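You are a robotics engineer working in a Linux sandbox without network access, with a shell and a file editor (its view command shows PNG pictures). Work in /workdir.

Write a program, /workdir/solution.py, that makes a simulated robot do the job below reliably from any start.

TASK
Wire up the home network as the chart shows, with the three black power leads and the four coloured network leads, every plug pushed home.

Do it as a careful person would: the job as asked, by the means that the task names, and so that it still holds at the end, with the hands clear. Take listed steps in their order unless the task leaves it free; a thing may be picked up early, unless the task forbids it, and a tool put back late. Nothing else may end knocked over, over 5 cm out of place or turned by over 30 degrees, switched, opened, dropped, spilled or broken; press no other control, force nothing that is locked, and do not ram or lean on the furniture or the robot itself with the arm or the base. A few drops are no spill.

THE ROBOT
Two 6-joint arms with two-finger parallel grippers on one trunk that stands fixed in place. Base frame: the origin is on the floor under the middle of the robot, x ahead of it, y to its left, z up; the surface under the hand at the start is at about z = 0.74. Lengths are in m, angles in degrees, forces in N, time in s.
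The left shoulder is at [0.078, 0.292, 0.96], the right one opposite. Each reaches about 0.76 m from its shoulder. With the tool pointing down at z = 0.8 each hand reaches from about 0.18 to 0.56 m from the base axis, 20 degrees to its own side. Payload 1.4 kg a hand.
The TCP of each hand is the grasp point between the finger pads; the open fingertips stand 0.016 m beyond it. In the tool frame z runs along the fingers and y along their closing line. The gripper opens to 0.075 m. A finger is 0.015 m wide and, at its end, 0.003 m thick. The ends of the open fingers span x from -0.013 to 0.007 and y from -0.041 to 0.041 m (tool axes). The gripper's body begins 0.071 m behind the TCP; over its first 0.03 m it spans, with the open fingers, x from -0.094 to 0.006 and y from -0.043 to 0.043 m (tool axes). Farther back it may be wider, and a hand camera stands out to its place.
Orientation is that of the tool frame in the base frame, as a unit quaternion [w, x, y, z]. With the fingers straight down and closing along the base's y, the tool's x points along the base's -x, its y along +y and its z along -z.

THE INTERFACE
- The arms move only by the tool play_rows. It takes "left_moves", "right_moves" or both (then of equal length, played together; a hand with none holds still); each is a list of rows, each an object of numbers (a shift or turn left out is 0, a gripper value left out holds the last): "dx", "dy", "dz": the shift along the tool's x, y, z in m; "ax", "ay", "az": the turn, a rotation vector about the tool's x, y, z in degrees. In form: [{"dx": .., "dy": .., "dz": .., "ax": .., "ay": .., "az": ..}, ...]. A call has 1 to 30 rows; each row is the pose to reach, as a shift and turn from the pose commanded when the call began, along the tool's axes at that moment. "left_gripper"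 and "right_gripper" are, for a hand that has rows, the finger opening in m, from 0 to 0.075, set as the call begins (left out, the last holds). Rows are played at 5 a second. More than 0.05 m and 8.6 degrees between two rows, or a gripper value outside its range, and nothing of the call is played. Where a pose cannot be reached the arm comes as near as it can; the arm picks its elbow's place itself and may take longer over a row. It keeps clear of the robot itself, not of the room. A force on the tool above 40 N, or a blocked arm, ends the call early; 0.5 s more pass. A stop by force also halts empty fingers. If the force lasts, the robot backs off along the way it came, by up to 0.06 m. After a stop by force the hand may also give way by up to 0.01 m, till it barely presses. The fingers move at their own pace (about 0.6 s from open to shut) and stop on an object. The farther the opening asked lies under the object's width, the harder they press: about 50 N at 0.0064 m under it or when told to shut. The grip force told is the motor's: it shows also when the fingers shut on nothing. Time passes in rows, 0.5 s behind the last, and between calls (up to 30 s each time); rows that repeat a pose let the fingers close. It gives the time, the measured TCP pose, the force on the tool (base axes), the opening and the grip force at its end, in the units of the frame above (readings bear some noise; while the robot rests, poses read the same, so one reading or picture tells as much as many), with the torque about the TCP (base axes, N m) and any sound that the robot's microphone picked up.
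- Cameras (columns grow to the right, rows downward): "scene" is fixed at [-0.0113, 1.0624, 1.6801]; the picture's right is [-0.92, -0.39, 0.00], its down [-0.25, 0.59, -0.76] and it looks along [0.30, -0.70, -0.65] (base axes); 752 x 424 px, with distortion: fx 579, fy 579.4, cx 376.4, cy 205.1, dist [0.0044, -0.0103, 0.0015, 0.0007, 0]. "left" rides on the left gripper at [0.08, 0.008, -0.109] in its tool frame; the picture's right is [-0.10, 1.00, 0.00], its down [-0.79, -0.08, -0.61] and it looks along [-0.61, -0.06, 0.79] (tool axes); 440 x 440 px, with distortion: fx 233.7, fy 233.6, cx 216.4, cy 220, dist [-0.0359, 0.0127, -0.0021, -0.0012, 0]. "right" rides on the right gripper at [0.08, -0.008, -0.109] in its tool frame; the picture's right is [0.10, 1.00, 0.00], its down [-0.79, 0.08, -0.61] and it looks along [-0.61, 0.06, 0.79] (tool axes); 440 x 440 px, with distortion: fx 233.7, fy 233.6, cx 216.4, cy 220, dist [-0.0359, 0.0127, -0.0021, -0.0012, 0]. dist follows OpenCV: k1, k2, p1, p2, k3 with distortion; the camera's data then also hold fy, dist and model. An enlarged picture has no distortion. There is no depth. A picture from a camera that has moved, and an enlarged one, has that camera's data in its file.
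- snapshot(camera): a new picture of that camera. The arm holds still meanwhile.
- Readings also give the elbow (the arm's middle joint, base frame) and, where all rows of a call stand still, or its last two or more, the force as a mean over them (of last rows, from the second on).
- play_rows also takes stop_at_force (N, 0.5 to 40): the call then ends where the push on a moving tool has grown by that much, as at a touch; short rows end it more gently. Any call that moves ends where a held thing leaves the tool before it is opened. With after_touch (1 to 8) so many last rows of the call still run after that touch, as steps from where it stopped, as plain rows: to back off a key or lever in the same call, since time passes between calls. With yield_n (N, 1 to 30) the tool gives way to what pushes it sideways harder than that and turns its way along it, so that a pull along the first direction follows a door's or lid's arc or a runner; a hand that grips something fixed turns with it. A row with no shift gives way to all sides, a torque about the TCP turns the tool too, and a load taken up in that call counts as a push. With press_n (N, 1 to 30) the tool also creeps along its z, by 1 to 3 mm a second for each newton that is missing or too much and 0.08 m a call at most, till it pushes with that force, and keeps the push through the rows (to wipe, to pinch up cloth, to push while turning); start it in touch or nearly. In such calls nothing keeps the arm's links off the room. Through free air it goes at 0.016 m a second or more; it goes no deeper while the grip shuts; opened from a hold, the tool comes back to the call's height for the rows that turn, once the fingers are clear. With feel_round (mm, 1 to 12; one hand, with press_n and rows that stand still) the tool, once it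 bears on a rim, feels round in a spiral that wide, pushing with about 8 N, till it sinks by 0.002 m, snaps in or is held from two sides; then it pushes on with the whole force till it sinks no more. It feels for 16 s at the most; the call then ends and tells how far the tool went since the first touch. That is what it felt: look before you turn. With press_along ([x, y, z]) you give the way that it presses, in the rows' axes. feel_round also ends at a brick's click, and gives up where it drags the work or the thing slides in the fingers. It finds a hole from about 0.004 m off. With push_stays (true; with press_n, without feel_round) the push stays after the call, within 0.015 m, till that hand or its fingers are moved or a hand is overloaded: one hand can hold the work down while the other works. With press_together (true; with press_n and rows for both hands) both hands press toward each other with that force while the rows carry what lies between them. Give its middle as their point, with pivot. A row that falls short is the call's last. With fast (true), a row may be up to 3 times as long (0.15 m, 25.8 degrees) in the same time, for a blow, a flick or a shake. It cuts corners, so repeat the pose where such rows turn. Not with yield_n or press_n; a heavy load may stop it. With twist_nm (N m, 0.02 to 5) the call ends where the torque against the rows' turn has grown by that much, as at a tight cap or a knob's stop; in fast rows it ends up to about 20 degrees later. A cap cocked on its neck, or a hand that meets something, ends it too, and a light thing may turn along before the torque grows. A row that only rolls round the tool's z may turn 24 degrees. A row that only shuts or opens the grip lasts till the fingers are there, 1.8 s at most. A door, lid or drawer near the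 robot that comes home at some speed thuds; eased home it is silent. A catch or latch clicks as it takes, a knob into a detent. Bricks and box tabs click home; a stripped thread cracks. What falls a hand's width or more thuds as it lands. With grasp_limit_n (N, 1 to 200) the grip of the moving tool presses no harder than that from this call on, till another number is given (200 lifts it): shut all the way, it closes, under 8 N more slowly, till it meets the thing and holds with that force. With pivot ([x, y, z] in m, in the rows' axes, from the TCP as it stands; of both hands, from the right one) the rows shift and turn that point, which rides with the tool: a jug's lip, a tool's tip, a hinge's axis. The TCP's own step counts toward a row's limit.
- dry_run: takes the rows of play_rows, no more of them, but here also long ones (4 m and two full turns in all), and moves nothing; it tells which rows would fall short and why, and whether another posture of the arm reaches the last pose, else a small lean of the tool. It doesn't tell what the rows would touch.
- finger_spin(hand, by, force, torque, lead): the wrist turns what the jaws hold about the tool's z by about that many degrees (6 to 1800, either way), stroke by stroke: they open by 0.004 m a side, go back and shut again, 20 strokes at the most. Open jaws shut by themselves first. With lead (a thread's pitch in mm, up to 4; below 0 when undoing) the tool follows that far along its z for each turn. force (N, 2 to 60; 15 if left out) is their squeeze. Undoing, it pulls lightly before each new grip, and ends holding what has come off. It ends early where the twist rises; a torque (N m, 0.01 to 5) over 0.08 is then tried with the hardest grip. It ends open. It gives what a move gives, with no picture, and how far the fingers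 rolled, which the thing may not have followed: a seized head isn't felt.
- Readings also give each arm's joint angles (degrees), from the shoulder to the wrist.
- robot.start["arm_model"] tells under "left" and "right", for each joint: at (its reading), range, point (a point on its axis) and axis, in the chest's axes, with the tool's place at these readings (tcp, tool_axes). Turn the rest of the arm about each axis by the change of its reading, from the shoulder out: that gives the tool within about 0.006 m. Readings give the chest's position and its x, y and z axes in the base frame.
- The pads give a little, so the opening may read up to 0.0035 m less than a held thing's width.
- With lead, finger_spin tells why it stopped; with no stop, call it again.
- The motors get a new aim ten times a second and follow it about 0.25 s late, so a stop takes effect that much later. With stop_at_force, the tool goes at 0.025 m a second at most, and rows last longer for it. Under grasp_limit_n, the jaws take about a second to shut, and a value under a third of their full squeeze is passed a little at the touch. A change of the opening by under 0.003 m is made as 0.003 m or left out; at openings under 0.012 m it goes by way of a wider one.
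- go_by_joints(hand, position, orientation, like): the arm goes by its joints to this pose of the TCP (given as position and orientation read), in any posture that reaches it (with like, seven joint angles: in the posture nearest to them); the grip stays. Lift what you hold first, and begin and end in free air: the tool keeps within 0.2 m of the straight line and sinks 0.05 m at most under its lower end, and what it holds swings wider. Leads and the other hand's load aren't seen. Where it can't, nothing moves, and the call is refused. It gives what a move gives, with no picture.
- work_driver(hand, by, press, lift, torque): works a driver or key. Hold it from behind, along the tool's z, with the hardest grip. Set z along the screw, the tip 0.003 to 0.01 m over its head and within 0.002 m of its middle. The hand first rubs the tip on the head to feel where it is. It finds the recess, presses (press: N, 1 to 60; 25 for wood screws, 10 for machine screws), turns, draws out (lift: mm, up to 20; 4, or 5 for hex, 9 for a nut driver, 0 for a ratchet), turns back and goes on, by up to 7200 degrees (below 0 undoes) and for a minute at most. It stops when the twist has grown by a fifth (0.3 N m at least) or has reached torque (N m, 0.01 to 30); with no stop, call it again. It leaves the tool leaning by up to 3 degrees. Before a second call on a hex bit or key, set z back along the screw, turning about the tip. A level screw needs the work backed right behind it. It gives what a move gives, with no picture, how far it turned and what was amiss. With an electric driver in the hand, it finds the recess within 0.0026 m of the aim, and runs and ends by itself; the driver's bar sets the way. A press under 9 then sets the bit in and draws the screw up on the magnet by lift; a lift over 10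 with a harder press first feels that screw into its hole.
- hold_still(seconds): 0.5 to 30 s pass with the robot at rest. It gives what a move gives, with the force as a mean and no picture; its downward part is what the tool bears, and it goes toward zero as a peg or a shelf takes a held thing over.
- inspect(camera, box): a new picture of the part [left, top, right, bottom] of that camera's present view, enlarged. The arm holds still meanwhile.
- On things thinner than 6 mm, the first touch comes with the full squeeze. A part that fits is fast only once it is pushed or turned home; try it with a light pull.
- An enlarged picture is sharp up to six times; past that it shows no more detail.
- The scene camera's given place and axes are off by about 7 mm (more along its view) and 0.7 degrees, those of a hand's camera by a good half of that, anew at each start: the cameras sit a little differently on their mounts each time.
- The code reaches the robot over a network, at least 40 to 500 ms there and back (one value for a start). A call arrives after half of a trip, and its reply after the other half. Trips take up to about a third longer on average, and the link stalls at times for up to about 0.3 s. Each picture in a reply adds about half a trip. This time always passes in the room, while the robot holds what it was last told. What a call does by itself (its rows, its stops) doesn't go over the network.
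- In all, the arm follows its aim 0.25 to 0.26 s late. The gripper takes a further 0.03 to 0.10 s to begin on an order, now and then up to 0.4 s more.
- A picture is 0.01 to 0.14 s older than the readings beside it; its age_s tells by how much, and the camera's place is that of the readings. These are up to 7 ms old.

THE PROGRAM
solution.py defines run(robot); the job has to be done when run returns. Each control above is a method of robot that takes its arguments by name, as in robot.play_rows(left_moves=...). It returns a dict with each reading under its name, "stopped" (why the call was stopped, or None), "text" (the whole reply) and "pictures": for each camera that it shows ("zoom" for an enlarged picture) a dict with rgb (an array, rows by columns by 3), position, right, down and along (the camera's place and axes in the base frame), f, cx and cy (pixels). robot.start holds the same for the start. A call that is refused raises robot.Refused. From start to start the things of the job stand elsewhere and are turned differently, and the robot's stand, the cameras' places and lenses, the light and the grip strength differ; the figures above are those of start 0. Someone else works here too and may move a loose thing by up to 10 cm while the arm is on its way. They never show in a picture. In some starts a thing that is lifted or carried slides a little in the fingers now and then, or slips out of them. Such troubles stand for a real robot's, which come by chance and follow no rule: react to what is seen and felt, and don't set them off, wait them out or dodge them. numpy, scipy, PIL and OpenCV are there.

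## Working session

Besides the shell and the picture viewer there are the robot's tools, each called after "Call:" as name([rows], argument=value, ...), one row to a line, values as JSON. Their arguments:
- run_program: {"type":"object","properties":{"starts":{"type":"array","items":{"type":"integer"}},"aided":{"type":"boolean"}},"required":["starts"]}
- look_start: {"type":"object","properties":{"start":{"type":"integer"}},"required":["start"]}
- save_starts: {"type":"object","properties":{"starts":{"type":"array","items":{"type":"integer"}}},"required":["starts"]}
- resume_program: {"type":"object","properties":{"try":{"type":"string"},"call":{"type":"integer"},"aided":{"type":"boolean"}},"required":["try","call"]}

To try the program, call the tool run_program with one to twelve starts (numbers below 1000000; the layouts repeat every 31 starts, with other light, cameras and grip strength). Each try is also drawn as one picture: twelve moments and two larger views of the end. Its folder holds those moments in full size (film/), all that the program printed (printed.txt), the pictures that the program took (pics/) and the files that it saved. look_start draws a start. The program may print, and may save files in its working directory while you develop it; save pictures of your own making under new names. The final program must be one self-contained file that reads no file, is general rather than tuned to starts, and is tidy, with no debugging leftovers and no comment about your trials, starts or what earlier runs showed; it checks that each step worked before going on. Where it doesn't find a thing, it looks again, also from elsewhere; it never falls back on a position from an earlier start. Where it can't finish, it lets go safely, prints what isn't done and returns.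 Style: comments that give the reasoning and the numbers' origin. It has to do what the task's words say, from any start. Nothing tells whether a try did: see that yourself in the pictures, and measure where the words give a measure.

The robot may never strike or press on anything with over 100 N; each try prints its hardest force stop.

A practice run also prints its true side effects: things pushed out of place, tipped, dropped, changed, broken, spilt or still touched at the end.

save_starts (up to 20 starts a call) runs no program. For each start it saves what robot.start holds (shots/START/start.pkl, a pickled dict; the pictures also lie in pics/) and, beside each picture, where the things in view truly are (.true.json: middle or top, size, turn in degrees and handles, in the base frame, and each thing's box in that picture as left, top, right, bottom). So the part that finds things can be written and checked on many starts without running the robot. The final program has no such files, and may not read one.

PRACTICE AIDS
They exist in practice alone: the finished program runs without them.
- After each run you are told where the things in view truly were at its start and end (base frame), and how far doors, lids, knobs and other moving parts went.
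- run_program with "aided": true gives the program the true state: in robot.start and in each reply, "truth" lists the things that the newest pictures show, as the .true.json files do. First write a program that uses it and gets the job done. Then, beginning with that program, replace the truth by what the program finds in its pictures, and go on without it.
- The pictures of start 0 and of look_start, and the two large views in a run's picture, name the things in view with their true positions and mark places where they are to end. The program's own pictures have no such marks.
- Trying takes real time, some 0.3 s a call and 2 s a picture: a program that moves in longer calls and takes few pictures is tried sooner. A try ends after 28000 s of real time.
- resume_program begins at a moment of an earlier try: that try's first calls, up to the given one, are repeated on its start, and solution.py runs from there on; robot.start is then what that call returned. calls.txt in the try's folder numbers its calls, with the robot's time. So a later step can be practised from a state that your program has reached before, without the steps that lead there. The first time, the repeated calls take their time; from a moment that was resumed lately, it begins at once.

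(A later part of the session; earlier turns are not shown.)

Call:
run_program(starts=[1,12,23,26,29,5])

```text
start 1: the program ran to its end; ended at 1121 s after 720 calls; force stops 0; side effects: none; picture: runs/017_start1/film.png
truly, at the start (base frame, m): network lead middle [0.321, 0.352, 0.743]; network plug middle [0.395, 0.428, 0.746], turned -59.0 degrees; network plug middle [0.425, 0.383, 0.746], turned -60.0 degrees; power lead middle [0.307, 0.27, 0.743]; power plug middle [0.414, 0.281, 0.746], turned -94.0 degrees; power plug middle [0.405, 0.229, 0.746], turned -100.0 degrees; power lead middle [0.359, 0.193, 0.743]; power plug middle [0.465, 0.203, 0.746], turned -99.0 degrees; power plug middle [0.457, 0.15, 0.746], turned -99.0 degrees; network lead middle [0.298, 0.162, 0.745]; network plug middle [0.405, 0.186, 0.746], turned -91.0 degrees; network plug middle [0.4, 0.132, 0.746], turned -92.0 degrees; power lead middle [0.333, 0.029, 0.743]; power plug middle [0.439, 0.013, 0.746], turned -113.0 degrees; power plug middle [0.418, -0.037, 0.746], turned -113.0 degrees; network lead middle [0.278, -0.192, 0.743]
truly, at the end (base frame, m): network lead middle [0.398, 0.32, 0.769]; network plug middle [0.496, 0.392, 0.785], turned -89.0 degrees; network plug middle [0.497, 0.251, 0.785], turned -90.0 degrees; power lead middle [0.409, 0.184, 0.772]; power plug middle [0.495, 0.076, 0.785], turned -91.0 degrees; power lead middle [0.416, 0.23, 0.774]; power plug middle [0.495, 0.114, 0.785], turned -91.0 degrees; network lead middle [0.412, 0.056, 0.774]; network plug middle [0.496, 0.169, 0.785], turned -89.0 degrees; network plug middle [0.497, -0.057, 0.785], turned -90.0 degrees; power lead middle [0.394, 0.009,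 0.764]; power plug middle [0.495, 0.038, 0.785], turned -91.0 degrees; power plug middle [0.495, -0.019, 0.785], turned -89.0 degrees; network lead middle [0.397, -0.163, 0.771]; network plug middle [0.496, -0.095, 0.785], turned -90.0 degrees; network plug middle [0.496, -0.234, 0.785], turned -90.0 degrees
END 14 TROUBLE 0 POP 0 pinched 2 failed 1 Traceback 0

start 12: the program ran to its end; ended at 1134 s after 887 calls; force stops 0; side effects: none; picture: runs/017_start12/film.png
truly, at the start (base frame, m): network lead middle [0.287, 0.332, 0.743]; network plug middle [0.395, 0.322, 0.746], turned -110.0 degrees; network plug middle [0.377, 0.271, 0.746], turned -110.0 degrees; power lead middle [0.297, 0.149, 0.743]; power plug middle [0.404, 0.144, 0.746], turned -107.0 degrees; power plug middle [0.388, 0.093, 0.746], turned -107.0 degrees; power lead middle [0.36, 0.072, 0.743]; power plug middle [0.454, 0.099, 0.746], turned -78.0 degrees; power plug middle [0.465, 0.046, 0.746], turned -78.0 degrees; network lead middle [0.356, -0.05, 0.743]; network plug middle [0.459, -0.014, 0.746], turned -83.0 degrees; network plug middle [0.46, -0.066, 0.746], turned -84.0 degrees; power lead middle [0.325, -0.116, 0.743]; power plug middle [0.426, -0.118, 0.746], turned -108.0 degrees; power plug middle [0.422, -0.167, 0.746], turned -108.0 degrees; network lead middle [0.341, -0.199, 0.743]
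truly, at the end (base frame, m): network lead middle [0.398, 0.221, 0.771]; network plug middle [0.497, 0.292, 0.785], turned -90.0 degrees; network plug middle [0.497, 0.151, 0.785], turned -90.0 degrees; power lead middle [0.409, 0.083, 0.772]; power plug middle [0.495, 0.191, 0.785], turned -90.0 degrees; power plug middle [0.495, -0.024, 0.785], turned -90.0 degrees; power lead middle [0.42, 0.136, 0.767]; power plug middle [0.495, 0.252, 0.785], turned -89.0 degrees; power plug middle [0.495, 0.014, 0.785], turned -90.0 degrees; network lead middle [0.412, -0.043, 0.771]; network plug middle [0.496, 0.068, 0.785], turned -89.0 degrees; network plug middle [0.496, -0.157, 0.785], turned -93.0 degrees; power lead middle [0.394, -0.095, 0.765]; power plug middle [0.495, -0.062, 0.785], turned -90.0 degrees; power plug middle [0.495, -0.119, 0.785], turned -90.0 degrees; network lead middle [0.398, -0.263, 0.769]
END 14 TROUBLE 5 POP 0 pinched 4 failed 6 Traceback 0

start 23: the program ran to its end; ended at 857 s after 759 calls; force stops 0; side effects: none; picture: runs/017_start23/film.png
truly, at the start (base frame, m): network lead middle [0.376, 0.397, 0.743]; network plug middle [0.481, 0.423, 0.746], turned -91.0 degrees; network plug middle [0.48, 0.369, 0.746], turned -91.0 degrees; power lead middle [0.349, 0.255, 0.744]; power plug middle [0.449, 0.294, 0.746], turned -83.0 degrees; power plug middle [0.455, 0.24, 0.746], turned -83.0 degrees; power lead middle [0.409, 0.221, 0.743]; power plug middle [0.509, 0.261, 0.746], turned -83.0 degrees; power plug middle [0.515, 0.207, 0.746], turned -83.0 degrees; network lead middle [0.399, 0.094, 0.743]; network plug middle [0.504, 0.119, 0.746], turned -91.0 degrees; network plug middle [0.503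, 0.065, 0.746], turned -91.0 degrees; power lead middle [0.385, -0.044, 0.743]; power plug middle [0.489, -0.017, 0.746], turned -90.0 degrees; power plug middle [0.489, -0.071, 0.746], turned -90.0 degrees; network lead middle [0.362, -0.18, 0.743]
truly, at the end (base frame, m): network lead middle [0.448, 0.321, 0.772]; network plug middle [0.546, 0.392, 0.785], turned -89.0 degrees; network plug middle [0.547, 0.251, 0.785], turned -90.0 degrees; power lead middle [0.465, 0.232, 0.774]; power plug middle [0.545, 0.352, 0.785], turned -89.0 degrees; power plug middle [0.544, 0.114, 0.784], turned -91.0 degrees; power lead middle [0.46, 0.184, 0.771]; power plug middle [0.545, 0.291, 0.785], turned -90.0 degrees; power plug middle [0.545, 0.076, 0.785], turned -90.0 degrees; network lead middle [0.462, 0.055, 0.772]; network plug middle [0.546, 0.169, 0.785], turned -89.0 degrees; network plug middle [0.547, -0.057, 0.785], turned -90.0 degrees; power lead middle [0.445, 0.01, 0.764]; power plug middle [0.545, 0.038, 0.785], turned -91.0 degrees; power plug middle [0.545, -0.019, 0.785], turned -90.0 degrees; network lead middle [0.448, -0.163, 0.768]
END 14 TROUBLE 1 POP 0 pinched 0 failed 7 Traceback 0

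start 26: the program ran to its end; ended at 811 s after 700 calls; force stops 0; side effects: none; picture: runs/017_start26/film.png
truly, at the start (base frame, m): network lead middle [0.25, 0.21, 0.743]; network plug middle [0.353, 0.242, 0.746], turned -88.0 degrees; network plug middle [0.356, 0.188, 0.746], turned -88.0 degrees; power lead middle [0.344, 0.246, 0.746]; power plug middle [0.446, 0.254, 0.746], turned -117.0 degrees; power plug middle [0.421, 0.206, 0.746], turned -117.0 degrees; power lead middle [0.315, 0.117, 0.743]; power plug middle [0.41, 0.166, 0.746], turned -77.0 degrees; power plug middle [0.422, 0.113, 0.746], turned -77.0 degrees; network lead middle [0.328, 0.008, 0.743]; network plug middle [0.433, 0.034, 0.746], turned -90.0 degrees; network plug middle [0.433, -0.02, 0.746], turned -90.0 degrees; power lead middle [0.308, -0.081, 0.743]; power plug middle [0.411, -0.05, 0.746], turned -88.0 degrees; power plug middle [0.413, -0.104, 0.746], turned -88.0 degrees; network lead middle [0.315, -0.158, 0.743]
truly, at the end (base frame, m): network lead middle [0.397, 0.271, 0.773]; network plug middle [0.496, 0.342, 0.785], turned -89.0 degrees; network plug middle [0.497, 0.201, 0.785], turned -90.0 degrees; power lead middle [0.414, 0.125, 0.771]; power plug middle [0.495, 0.241, 0.785], turned -89.0 degrees; power plug middle [0.495, 0.026, 0.785], turned -90.0 degrees; power lead middle [0.417, 0.182, 0.767]; power plug middle [0.495, 0.302, 0.785], turned -89.0 degrees; power plug middle [0.495, 0.064, 0.785], turned -90.0 degrees; network lead middle [0.412, 0.005, 0.772]; network plug middle [0.496, 0.118, 0.785], turned -89.0 degrees; network plug middle [0.496, -0.107, 0.785], turned -91.0 degrees; power lead middle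 [0.394, -0.044, 0.765]; power plug middle [0.495, -0.012, 0.785], turned -90.0 degrees; power plug middle [0.495, -0.069, 0.785], turned -89.0 degrees; network lead middle [0.395, -0.209, 0.775]
END 14 TROUBLE 0 POP 0 pinched 2 failed 1 Traceback 0

start 29: the program ran to its end; ended at 1141 s after 905 calls; force stops 1, the hardest at 42 N; side effects: none; picture: runs/017_start29/film.png
truly, at the start (base frame, m): network lead middle [0.321, 0.196, 0.744]; network plug middle [0.411, 0.252, 0.746], turned -74.0 degrees; network plug middle [0.43, 0.201, 0.746], turned -74.0 degrees; power lead middle [0.396, 0.197, 0.743]; power plug middle [0.502, 0.207, 0.746], turned -99.0 degrees; power plug middle [0.494, 0.153, 0.746], turned -99.0 degrees; power lead middle [0.398, 0.111, 0.743]; power plug middle [0.504, 0.098, 0.746], turned -112.0 degrees; power plug middle [0.484, 0.048, 0.746], turned -112.0 degrees; network lead middle [0.384, 0.023, 0.743]; network plug middle [0.484, -0.018, 0.746], turned -127.0 degrees; network plug middle [0.452, -0.062, 0.746], turned -127.0 degrees; power lead middle [0.321, -0.152, 0.743]; power plug middle [0.39, -0.071, 0.746], turned -55.0 degrees; power plug middle [0.421, -0.116, 0.746], turned -55.0 degrees; network lead middle [0.35, -0.237, 0.743]
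truly, at the end (base frame, m): network lead middle [0.449, 0.219, 0.77]; network plug middle [0.546, 0.292, 0.785], turned -89.0 degrees; network plug middle [0.547, 0.151, 0.785], turned -90.0 degrees; power lead middle [0.466, 0.102, 0.771]; power plug middle [0.545, 0.191, 0.785], turned -90.0 degrees; power plug middle [0.544, -0.023, 0.785], turned -95.0 degrees; power lead middle [0.465, 0.131, 0.77]; power plug middle [0.543, 0.251, 0.785], turned -86.0 degrees; power plug middle [0.545, 0.014, 0.785], turned -92.0 degrees; network lead middle [0.463, -0.045, 0.771]; network plug middle [0.547, 0.069, 0.785], turned -90.0 degrees; network plug middle [0.546, -0.157, 0.785], turned -90.0 degrees; power lead middle [0.443, -0.092, 0.769]; power plug middle [0.545, -0.062, 0.785], turned -90.0 degrees; power plug middle [0.545, -0.119, 0.785], turned -89.0 degrees; network lead middle [0.447, -0.263, 0.768]
END 14 TROUBLE 2 POP 0 pinched 5 failed 6 Traceback 0

start 5: the program ran to its end; ended at 1324 s after 882 calls; force stops 0; side effects: none; picture: runs/017_start5/film.png
truly, at the start (base frame, m): network lead middle [0.324, 0.278, 0.743]; network plug middle [0.426, 0.309, 0.746], turned -86.0 degrees; network plug middle [0.43, 0.256, 0.746], turned -87.0 degrees; power lead middle [0.336, 0.2, 0.743]; power plug middle [0.443, 0.203, 0.746], turned -104.0 degrees; power plug middle [0.43, 0.15, 0.746], turned -104.0 degrees; power lead middle [0.32, 0.099, 0.743]; power plug middle [0.426, 0.099, 0.746], turned -105.0 degrees; power plug middle [0.413, 0.046, 0.746], turned -105.0 degrees; network lead middle [0.285, -0.019, 0.743]; network plug middle [0.389, 0.01, 0.746], turned -89.0 degrees; network plug middle [0.389,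 -0.044, 0.746], turned -89.0 degrees; power lead middle [0.318, -0.117, 0.743]; power plug middle [0.423, -0.096, 0.746], turned -93.0 degrees; power plug middle [0.42, -0.15, 0.746], turned -93.0 degrees; network lead middle [0.318, -0.245, 0.743]
truly, at the end (base frame, m): network lead middle [0.397, 0.221, 0.774]; network plug middle [0.496, 0.291, 0.785], turned -89.0 degrees; network plug middle [0.497, 0.151, 0.785], turned -90.0 degrees; power lead middle [0.412, 0.077, 0.763]; power plug middle [0.494, 0.19, 0.785], turned -88.0 degrees; power plug middle [0.493, -0.024, 0.785], turned -91.0 degrees; power lead middle [0.376, 0.011, 0.769]; power plug middle [0.437, 0.091, 0.749], turned -50.0 degrees; power plug middle [0.495, 0.014, 0.785], turned -64.0 degrees; network lead middle [0.285, -0.02, 0.743]; network plug middle [0.389, 0.011, 0.746], turned -85.0 degrees; network plug middle [0.389, -0.044, 0.746], turned -89.0 degrees; power lead middle [0.394, -0.091, 0.765]; power plug middle [0.495, -0.062, 0.785], turned -90.0 degrees; power plug middle [0.495, -0.119, 0.785], turned -90.0 degrees; network lead middle [0.396, -0.264, 0.771]
END 9 TROUBLE 15 POP 0 pinched 6 failed 0 Traceback 0
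```

```bash
cd /workdir; ls; ls runs; wc -l dev/*.py; tail -5 tmp/mon.txt
```

```text
dev
mont.py
old
pics
runs
shots
solution.py
start0
tmp
002_start1
004_start5
005_start5
006_start5
006_start7
007_start5
008_start5
009_start5
010_start5
011_start5
012_start5
013_start5
014_start5
015_start1
015_start12
015_start18
015_start23
015_start26
015_start29
015_start6
015_start9
016_start1
017_start1
017_start12
017_start23
017_start26
017_start29
017_start5
    70 dev/ba.py
   104 dev/c.py
    49 dev/d.py
    37 dev/e1.py
    48 dev/e2.py
    29 dev/e3.py
    43 dev/e4.py
    26 dev/e5.py
     8 dev/ed.py
    53 dev/fingerfit.py
    27 dev/g.py
    73 dev/h.py
   369 dev/j.py
   236 dev/k.py
    83 dev/p.py
   127 dev/r.py
   134 dev/r_old.py
    66 dev/rackfit.py
   236 dev/s.py
    10 dev/t1.py
    17 dev/t10.py
    13 dev/t11.py
    13 dev/t12.py
    19 dev/t13.py
    15 dev/t14.py
    10 dev/t15.py
    25 dev/t16.py
     4 dev/t17.py
    22 dev/t2.py
    33 dev/t3.py
    49 dev/t4.py
    20 dev/t5.py
    94 dev/t6.py
    54 dev/t7.py
    60 dev/t8.py
    22 dev/t9.py
   197 dev/v.py
  2495 total
19:30:52 374 0.41 1.00 1.02 2/130 3767 0
19:31:12 357 0.29 0.93 1.00 1/129 3795 0
19:31:32 352 0.21 0.87 0.97 3/129 3804 0
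19:31:52 345 0.15 0.81 0.95 2/128 3813 0
19:32:12 345 0.11 0.76 0.93 2/128 3823 0
```

```bash
cd /workdir/dev; cat j.py
```

```text
from c import *
from functools import lru_cache

STATIONS = np.linspace(-0.44, 0.44, 12)
AIMS = MM * np.array([(0, 0), (0, 0), (0, 1.5), (0, -1.5), (1.5, 0), (-1.5, 0)])

class Job:
    def __init__(self, robot):
        self.robot, self.belief = robot, Belief()
        self.arms = [Arm(robot, side, self.belief) for side in SIDES]
        self.out = None
        self.views, self.leads, self.failures, self.shifts = {}, [], [], 0

    def note(self, *words): pass  #DEV
    def show(self, *things): pass  #DEV

    def filled(self):
        return [port for lead in self.leads for port in lead.ports if port]

    def rack_edges(self):
        return sum((port_edges(name) for name in PORTS if name not in self.filled()), frame_edges())

    def in_base(self, *arguments):
        return inverse(self.belief.rack()) @ tool_pose(*arguments)

    def park(self, arm):
        here = arm.tool()
        arm.go(shifted(here, z=max(0, 0.2 - here[2, 3])), self.in_base([0.27, 0.43 * arm.sign, 0.98]))

    def use(self, arm):
        """Only one arm at a time works over the table."""
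        if self.out not in (None, arm):
            self.park(self.out)
        self.out = arm
        return arm

    def calibrate(self):
        for arm in self.arms:
            self.park(arm)
        for arm in self.arms:
            self.use(arm)
            sign, good = arm.sign, []
            arm.go(self.in_base([0.33, 0.2 * sign, 0.97], 0, 25))
            picture = arm.snapshot(6 * MM)
            good.append(arm.see_rack([picture], guess=fit_rack(picture, locate_rack(picture)[0])[0]))
            arm.go(tool_pose([-0.17, 0.33 * sign, 0.10]))
            for gap in (0.075, 0.045, 0.02):
                arm.grip(gap)
                good.append(arm.see_fingers())
            stops = ((-0.12, 0.09, 0, 35), (-0.08, 0.07, -20, 35), (-0.10, 0.10, 20, 20), (-0.06, 0.07, 0, 35), (-0.10, 0.07, 0, 35))
            for y, (x, z, yaw, lean) in zip(np.linspace(0.27 * sign, -self.belief.x[1], 5), stops):
                arm.go(tool_pose([x, y, z], yaw * sign, lean))
                picture = arm.snapshot()
                good.append(arm.see_rack([picture], guess=fit_rack(picture, inverse(arm.camera()), True)[0]))
            self.note("calibrated", "".join(str(int(g)) for g in good), np.round(self.belief.x[:4], 3))  #DEV

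    def forget(self, low, high):
        """Things between these two places along the rack may have moved."""
        self.views = {k: view for k, view in self.views.items() if not low - 0.03 < STATIONS[k] < high + 0.03}
        for view in self.views.values():
            view.forget(low, high)

    def survey(self):
        """Takes the missing views of the table, from two heights in turn, so that cables in all directions are seen in stereo."""
        missing = [k for k in range(len(STATIONS)) if k not in self.views]
        while missing:
            k = min(missing, key=lambda k: abs(STATIONS[k] - self.out.tool()[1, 3]) + 0.3 * (missing[0] < k < missing[-1]))
            missing.remove(k)
            y = STATIONS[k]
            targets = [tool_pose([-0.22, y, 0.21], 0, 5), tool_pose([-0.22, y, 0.2], 0, 10)] * (k % 2) + [tool_pose([-0.12, y, 0.17], 0, 22)]
            options = [(arm, target) for target in targets for arm in sorted(self.arms, key=lambda arm: arm is not self.out)
                       if arm.sign * (y + self.belief.x[1]) > -0.07 and arm.reaches(target)]
            if options:
                arm, target = options[0]
                self.use(arm).travel(target, grip=0.075)
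                picture = arm.snapshot()
                arm.see_rack([picture], self.rack_edges())
                picture.camera = arm.camera()
                self.views[k] = View(picture)

    def find(self):
        """Finds all leads anew in the views; the plugs that are home are known."""
        views, leads = list(self.views.values()), []
        seated = [port_pose(name) for name in self.filled()]
        for colour in COLOURS:
            known = [lead for lead in self.leads if lead.colour == colour]
            for lead in known:
                if all(lead.ports):
                    course = join(views, colour, *(follow(views, colour, plug) for plug in lead.plugs))[1]
                    leads.append(Lead(colour, lead.plugs, lead.ports, lead.course if course is None else course))
            count = sum(link[0] == colour for link in LINKS) - sum(all(lead.ports) for lead in known)
            if count:
                ports = [port for lead in known if not all(lead.ports) for port in lead.ports if port]
                plugs = [(2.0, port_pose(port)) for port in ports]
                plugs += [(score, plug) for score, plug in find_plugs(views, colour, 4 * count + 2 + (colour == "black") * (6 - 2 * count))
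                          if not any(same_body(plug, other) for other in seated)]
                ports += [None] * len(plugs)
                found, margin = find_leads(views, colour, count, plugs)
                leads += [Lead(colour, (plugs[a][1], plugs[b][1]), (ports[a], ports[b]), course) for _, a, b, course in found]
                if len(found) < count or colour == "black" and margin < 0.15 or min(f[0] for f in found) < 1.2: self.note("find", colour, [round(f[0], 2) for f in found], round(margin, 2))  #DEV
        self.leads = leads
        self.show("survey")  #DEV

    def obstacles(self, lead, end, first, last):
        """All leads' spots but a stretch of one lead, counted from one of its ends."""
        return np.vstack([np.delete(lead.spots(end), slice(max(first, 0), last), 0)] + [other.spots() for other in self.leads if other is not lead])

    def carriers(self, grasp, port, arms=None):
        """The arms that can both take a plug so and push it into the port, the nearer one first."""
        arms = arms or sorted(self.arms, key=lambda arm: -arm.sign * (PORTS[port] + grasp.tool[1, 3] + 2 * self.belief.x[1]))
        return (arm for arm in arms if arm.reaches(grasp.tool, shifted(grasp.entry, z=0.09), shifted(port_pose(port), 0.01) @ grasp.holding))

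    def best_grasp(self, lead, end, port, plug=None, arms=None):
        """The least obstructed grasp of a plug by an arm that can also take it to the port, as (cost, arm, grasp)."""
        plug = lead.plugs[end] if plug is None else plug
        hard, soft = near(rack_spots(self.filled()), plug[:3, 3], 0.2), near(self.obstacles(lead, end, 0, 37), plug[:3, 3], 0.12)
        for cost, grasp in sorted(((grasp.cost(hard, soft), grasp) for grasp in plug_grasps(plug)), key=lambda option: option[0]):
            for arm in self.carriers(grasp, port, arms) if cost < np.inf else ():
                return cost + self.penalty(grasp), arm, grasp
        return np.inf, None, None

    def penalty(self, grasp):
        """What has failed before at the same place is tried again only if nothing else offers."""
        return 0.5 * sum(norm(grasp.tool[:2, 3] - place[:2]) < 0.012 for place in self.failures)

    def best_shift(self, lead, end, port):
        """The best way to take a plug by its cable to a place where it can be grasped, as (cost, arm, pinch, poses to pass)."""
        hard, spots = rack_spots(self.filled()), lead.spots(end)
        others = self.obstacles(lead, end, 0, len(spots) - 45 * any(lead.ports))
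        anchor = apply(lead.plugs[1 - end], BOOT_END)
        middle = apply(lead.plugs[end], PLUG_MIDDLE)
        places = []
        for x in np.arange(-0.17, -0.04, 0.02):
            for y in np.clip(middle[1], -0.35, 0.35) + np.arange(-0.16, 0.17, 0.02):
                for yaw in (-0.45, 0, 0.45):
                    plug = plug_pose(np.array([x, y, 6 * MM]), yaw)
                    grasp, around = Grasp(plug, hold(35, 0.02), 0.028, 0, 0), near(others, plug[:3, 3], 0.1)
                    room = norm(plug_spots(plug)[:, None, :2] - around[:, :2]).min(0) - around[:, 3]
                    bend = norm(plug[:2, 0] - unit(apply(plug, BOOT_END)[:2] - anchor[:2] + [0.2, 0]))
                    cost = (grasp.cost(near(hard, plug[:3, 3], 0.15), around) + 0.06 * ramp(room, 0.024, 0.008).sum() + 0.5 * bend ** 2
                            + 1.5 * abs(y - PORTS[port]) + 1.5 * norm(plug[:2, 3] - middle[:2]) + self.penalty(grasp))
                    places.append((cost, plug, grasp))
        places = [place for place in sorted(places, key=lambda place: place[0])[:60] if any(self.carriers(place[2], port))]
        pinches = []
        for index in range(18, 66, 3):
            along = unit(spots[index - 3, :3] - spots[index + 3, :3])
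            frame = pose(turn([0, 0, np.arctan2(along[1], along[0])]), spots[index, :3] - [0, 0, 2 * MM])
            around = near(self.obstacles(lead, end, index - 18, index + 18), frame[:3, 3], 0.12)
            for lean, reverse in ((0, False), (14, False), (0, True), (14, True)):
                grasp = Grasp(frame, pinch(lean, reverse), 0.018, 0, 0.012 * (index - 18) + 0.01 * lean + 2 * along[2] ** 2)
                pinches.append((grasp.cost(near(hard, frame[:3, 3], 0.2), around) + self.penalty(grasp), index, frame, grasp))
        best = (np.inf, None, None, None)
        for pinch_cost, index, frame, grasp in sorted(pinches, key=lambda option: option[0]):
            arms = [arm for arm in self.arms if arm.reaches(grasp.tool, shifted(grasp.tool, z=0.09))] if pinch_cost < best[0] else []
            for place_cost, plug, _ in places if arms else ():
                # Lifted, the stretch before the pinch straightens; the stretch behind it must still reach round to the other plug.
                spot = plug @ pose(position=[0.009 - 0.003 * index, 0, 0])
                if pinch_cost + place_cost >= best[0] or spot[0, 3] < TABLE_EDGE + 0.03:
                    continue
                if any(lead.ports) and norm(spot[:3, 3] - anchor) + 0.06 > CABLE_LENGTH - 0.003 * (index - 15):
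                    continue
                down = Grasp(spot, grasp.holding, 0.014, 0, 0)
                cost = pinch_cost + place_cost + 0.3 * down.cost(near(hard, spot[:3, 3], 0.2), near(others, spot[:3, 3], 0.12))
                back = shifted(grasp.tool, *(-0.015 * frame[:2, 0]), 0.012)
                path = [back, shifted(back, z=0.065 - frame[2, 3]), shifted(down.tool, *(0.015 * spot[:2, 0]), 0.075), shifted(down.tool, z=0.02), down.tool]
                for arm in arms:
                    if cost < best[0] and arm.reaches(*path):
                        best = (cost, arm, grasp, path)
        return best

    def choose(self):
        """The next plug and its port. A lead that is half in comes first; else the first step of the cheapest order of the rest."""
        filled = self.filled()
        for lead in self.leads:
            if any(lead.ports) and not all(lead.ports):
                end = lead.ports.index(None)
                link = next(link for link in LINKS if lead.ports[1 - end] in link)
                return lead, end, next(port for port in link[1:] if port not in filled)
        leads = [lead for lead in self.leads if not any(lead.ports)]
        links = [link for link in LINKS if link[1] not in filled and link[2] not in filled]
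        arcs = [cable_spots(arc(*link[1:]), (True, True)) for link in links]
        finished = np.vstack([np.zeros((0, 8))] + [lead.spots() for lead in self.leads if all(lead.ports)])
        def hindrances(lead, plug):
            """How much the finished leads, each loose one and each link to come are in the way of a plug."""
            grasps = plug_grasps(plug)[:3]
            return np.array([min(2, min(grasp.cost(finished[:0], near(spots, plug[:3, 3], 0.12)) for grasp in grasps))
                             for spots in [finished] + [finished[:0] if other is lead else other.spots() for other in leads] + arcs])
        steps = []
        for i, lead in enumerate(leads):
            for end, (plug, other) in enumerate((lead.plugs, lead.plugs[::-1])):
                side = 1 if apply(inverse(plug), other[:3, 3])[1] < 0 else -1
                first, stays = hindrances(lead, plug), hindrances(lead, other)
                for j, link in enumerate(links):
                    if link[0] == lead.colour:
                        # The second plug mostly stays and swings round, or is pushed to beside the first.
                        port = link[1] if side > 0 else link[2]
                        away = side * (PORTS[port] - other[1, 3]) - 0.054
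                        follows = hindrances(lead, plug_pose(np.array([-0.045, PORTS[port] - side * (0.054 + 0.8 * max(away, -0.03)), 6 * MM]), 0))
                        swing = (max(away - 0.02, 0) / 0.13) ** 2 + (max(-away - 0.02, 0) / 0.08) ** 2
                        now = min(self.best_grasp(lead, end, port)[0], 2.5)
                        steps.append((i, j, end, port, min(swing, 2), now, first, 0.6 * stays + 0.4 * follows))
        @lru_cache(None)
        def cheapest(done_leads, done_links):
            best = (0 if len(done_leads) == len(leads) else np.inf, None)
            present = np.r_[1, [i not in done_leads for i in range(len(leads))], [j in done_links for j in range(len(links))]]
            for i, j, end, port, swing, now, first, second in steps:
                if i not in done_leads and j not in done_links:
                    cost = swing + (0.8 * first @ present + 0.2 * now if done_leads else now) + second @ present
                    cost += 0.95 * cheapest(done_leads | {i}, done_links | {j})[0]
                    best = min(best, (cost, (leads[i], end, port)), key=lambda option: option[0])
            return best
        return cheapest(frozenset(), frozenset())[1]

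    def look_at(self, arm, colour, plug, spread, reach, turns=(0,), rack=True):
        """The plug's pose in the tool's frame, from an enlarged picture and a guess in that frame."""
        if rack:
            arm.see_rack([arm.snapshot()], self.rack_edges())
        picture = arm.zoom(apply(arm.tool() @ plug(), PLUG_MIDDLE), 0.04)
        fitted, spread, share = fit_plug(picture, inverse(arm.mount()) @ plug(), colour, spread, reach, turns)
        self.show("plug", arm, picture, colour, fitted, share)  #DEV
        return arm.mount() @ fitted, spread, share

    def pick(self, lead, end, port, arm, grasp):
        colour, plug = lead.colour, lead.plugs[end]
        _, pitch, _ = plug_angles(plug)
        if plug[2, 3] < 9 * MM and abs(pitch) < 0.15:
            plug = plug_pose(np.r_[apply(plug, PLUG_MIDDLE)[:2], 6.5 * MM], plug_angles(plug)[0])
        spread = doubt(2, 4, 6, 3, 3, 1 + 0.1 * (plug[2, 3] / MM - 6))
        self.use(arm).travel(shifted(grasp.tool, z=0.09), grip=0.04)
        for height in (0.09, 0.035):
            if height < 0.09:
                arm.go(shifted(grasp.tool, z=height), grip=grasp.gap)
            seen, spread, share = self.look_at(arm, colour, lambda: inverse(arm.tool()) @ plug, spread + doubt(0, 0.5, 0.5, 0.6, 0.6, 0.4),
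                                               height / 12, (-0.12, 0, 0.12))
            if share < 0.4:
                raise Trouble("the plug isn't where it was seen")
            plug = arm.tool() @ seen
            level = plug_pose(apply(plug, PLUG_MIDDLE), *plug_angles(plug)[:2])
            cost, _, grasp = self.best_grasp(lead, end, port, level, [arm])
            if grasp is None:
                raise Trouble("no grasp fits the plug as it lies")
        self.note("grasp", round(cost, 2), grasp.gap, grasp.slide, grasp.price)  #DEV
        arm.go(shifted(grasp.entry, z=0.03), shifted(grasp.entry, z=0.014), grip=grasp.gap)
        arm.settle(shifted(grasp.entry, z=0.014), (3, 1.5, 3), 3)
        arm.go(grasp.entry, grasp.tool, step=0.008)
        arm.settle(grasp.tool, (1.5, 1.2, 0.8), 4)
        held = inverse(arm.tool()) @ plug
        arm.grip(0)
        arm.grip(0)
        self.note("shut", arm.gap, np.round(arm.miss(grasp.tool)[3:] / MM, 1), arm.force)  #DEV
        if abs(arm.gap - (10.8 if colour == "black" else 12.8) * MM) > 1.2 * MM:
            raise Trouble("the fingers didn't shut on the plug's sides")
        # The pads centre the plug and turn it square to them.
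        axis, middle = unit(held[:3, 0] * [1, 0, 1]), apply(held, PLUG_MIDDLE) * [1, 0, 1]
        rotation = np.c_[axis, [0, 1, 0], np.cross(axis, [0, 1, 0])]
        arm.go(shifted(arm.tool(), -0.01, 0, 0.03))
        return self.measure(arm, colour, pose(rotation, middle - rotation @ PLUG_MIDDLE), doubt(1, 4, 1, 1.5, 0.5, 1.5), rack=False)

    def measure(self, arm, colour, held, spread, rack):
        seen, narrowed, share = self.look_at(arm, colour, lambda: held, spread, 3 * MM, rack=rack)
        return (seen, narrowed) if share > 0.6 else (held, spread)

    def insert(self, arm, colour, held, spread, name):
        port, nose = port_pose(name), nose_length(colour)
        def at(x, y=0.0, z=0.0):
            return shifted(port, x, y, z) @ inverse(held)
        now = arm.tool() @ held
        arm.go(pose(now[:3, :3], [min(now[0, 3], -0.06), now[1, 3], 0.075]) @ inverse(held), at(-0.06, 0, 0.03), at(-0.055, 0, 0.005))
        for dy, dz in AIMS:
            held, spread = self.measure(arm, colour, held, spread + doubt(0.5, 2, 0.5, 0.7, 0.3, 0.7), rack=False)
            arm.go(at(-nose - 0.005, dy, dz))
            arm.see_rack([arm.snapshot(), arm.zoom(port[:3, 3], 0.075)], self.rack_edges())
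            arm.settle(at(-nose - 0.002, dy, dz), (1.2, 0.6, 0.6), 8)
            arm.sounds = [sound for sound in arm.sounds if "snap" not in sound]
            command, trail = arm.reading_for(arm.tool())[0], []
            for x, force in ((5 * MM - nose, 0), (-0.4 * nose, 4), (-MM, 8), (MM, 12), (3 * MM, 16), (5 * MM, 20), (6 * MM, 24), (7 * MM, 28), (8 * MM, 32)):
                pushing = arm.loaded(at(x, dy, dz), held[:3, 3], force)
                arm.play([inverse(command) @ pushing] * 3)
                command, depth = pushing, (arm.tool() @ held)[0, 3]
                trail.append(np.round(((arm.tool() @ held)[:3, 3] - port[:3, 3]) / MM, 1).tolist()); self.show("push", arm, name, force, inverse(port) @ arm.tool() @ held)  #DEV
                if arm.heard("snap") or force >= 12 and depth < -nose + 0.004 + force * 0.25 * MM:
                    break
            home = arm.heard("snap")
            self.note("push", name, "HOME" if home else "failed", force, trail[2], trail[-1], arm.force)  #DEV
            ease = ((0.002, 0.6), (0.002, 0.3), (0.002, 0), (0.002, 0)) if home else ((-0.002, 0.6), (-0.006, 0.3), (-0.012, 0), (-0.02, 0))
            arm.play([inverse(command) @ arm.loaded(at(x, dy, dz), held[:3, 3], share * force) for x, share in ease])
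            if home or arm.heard("snap"):
                return
            arm.go(at(-0.03), at(-0.055, 0, 0.005))
        raise Trouble(f"the plug won't go into {name}")

    def let_go(self, arm):
        arm.grip(max(arm.gap, 0.024))
        here = arm.tool()
        arm.go(shifted(here, -0.005, 0, 0.03), shifted(here, -0.03, 0, max(0.06, TRAVEL_Z - here[2, 3])))

    def shift(self, arm, grasp, path):
        self.use(arm).travel(shifted(grasp.tool, z=0.05), grip=grasp.gap)
        arm.see_rack([arm.snapshot()], self.rack_edges())
        arm.go(shifted(grasp.tool, z=0.015))
        arm.settle(shifted(grasp.tool, z=0.015), (2, 2, 3), 3)
        arm.go(grasp.tool, step=0.008)
        arm.settle(shifted(grasp.tool, z=-0.7 * MM), (2, 2, 0.7), 3)
        arm.grip(0)
        arm.grip(0)
        self.note("pinched", arm.gap, np.round(arm.miss(grasp.tool)[3:] / MM, 1), arm.force)  #DEV
        if not 1.2 * MM < arm.gap < 5.5 * MM:
            raise Trouble("the fingers didn't shut on the cable")
        arm.go(*path[:3], step=0.015)
        self.show("hand", arm)  #DEV
        arm.go(*path[3:], step=0.012)
        self.note("laid", arm.gap)  #DEV

    def check_ports(self, names):
        """Looks whether these plugs are still home."""
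        for name in sorted(names, key=lambda name: PORTS[name] * -self.out.sign):
            lead = next(lead for lead in self.leads if name in lead.ports)
            arm, port = self.arms[int(PORTS[name] + self.belief.x[1] < 0)], port_pose(name)
            self.use(arm).travel(tool_pose([-0.05, PORTS[name], 0.14], 0, 25), grip=0.075)
            arm.see_rack([arm.snapshot()], self.rack_edges())
            picture, T = arm.zoom(apply(port, PLUG_MIDDLE), 0.04), inverse(arm.camera())
            fitted, _, share = fit_plug(picture, T @ port, lead.colour, doubt(1, 1, 1, 3, 0.7, 0.5), 4 * MM)
            empty = align([picture], port_edges(name), T, np.diag([1e6] * 3 + [3e5] * 3), apply(T, port[:3, 3]), [5, 3])[2]
            self.show("plug", arm, picture, lead.colour, fitted, share)  #DEV
            self.note("port", name, np.round((inverse(T @ port) @ fitted)[:3, 3] / MM, 1), round(share, 2), "empty", round(empty, 2))  #DEV
            if empty > 0.75 and share < 0.5:
                lead.ports[lead.ports.index(name)] = None
                self.forget(*np.add(lead.span(), (-0.1, 0.1)))

    def disturb(self, lead, y):
        """A lead is about to be taken towards y; the loose ones that it may drag along have to be looked at again, too."""
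        low, high = lead.span()
        low, high = min(low, y - 0.06), max(high, y + 0.06)
        spans = [(low, high)] + [(a, b) for a, b in (other.span() for other in self.leads if not all(other.ports)) if a < high and b > low]
        self.forget(min(a for a, _ in spans) - 0.02, max(b for _, b in spans) + 0.02)

    def step(self):
        self.survey()
        self.find()
        lead, end, port = self.choose()
        cost, arm, grasp = self.best_grasp(lead, end, port)
        self.note("PLAN", lead.colour, port, arm and arm.side, round(cost, 2), lead.plugs[end], "other", lead.plugs[1 - end])  #DEV
        path = None
        if cost > 0.6 + 0.4 * self.shifts:
            shift = self.best_shift(lead, end, port)
            self.note("shift", round(shift[0], 2), *([shift[1].side, np.round(shift[2].tool[:3, 3] / MM), round(shift[2].price, 2), np.round(shift[3][-1][:3, 3] / MM)] if shift[1] else []))  #DEV
            if shift[0] < cost + 0.5:
                cost, arm, grasp, path = shift
        if grasp is None:
            return False
        self.disturb(lead, path[-1][1, 3] if path else PORTS[port])
        try:
            if path:
                self.shifts += 1
                self.shift(arm, grasp, path)
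            else:
                held, spread = self.pick(lead, end, port, arm, grasp)
                self.insert(arm, lead.colour, held, spread, port)
                lead.plugs[end], lead.ports[end], self.shifts = port_pose(port), port, 0
        except Trouble as trouble:
            self.note("TROUBLE", trouble)  #DEV
            self.failures.append(grasp.tool[:3, 3])
        self.let_go(arm)
        if any(arm.heard("pop") for arm in self.arms):
            self.note("POP")  #DEV
            for arm in self.arms:
                arm.sounds.clear()
            self.check_ports(self.filled())
        return True
```

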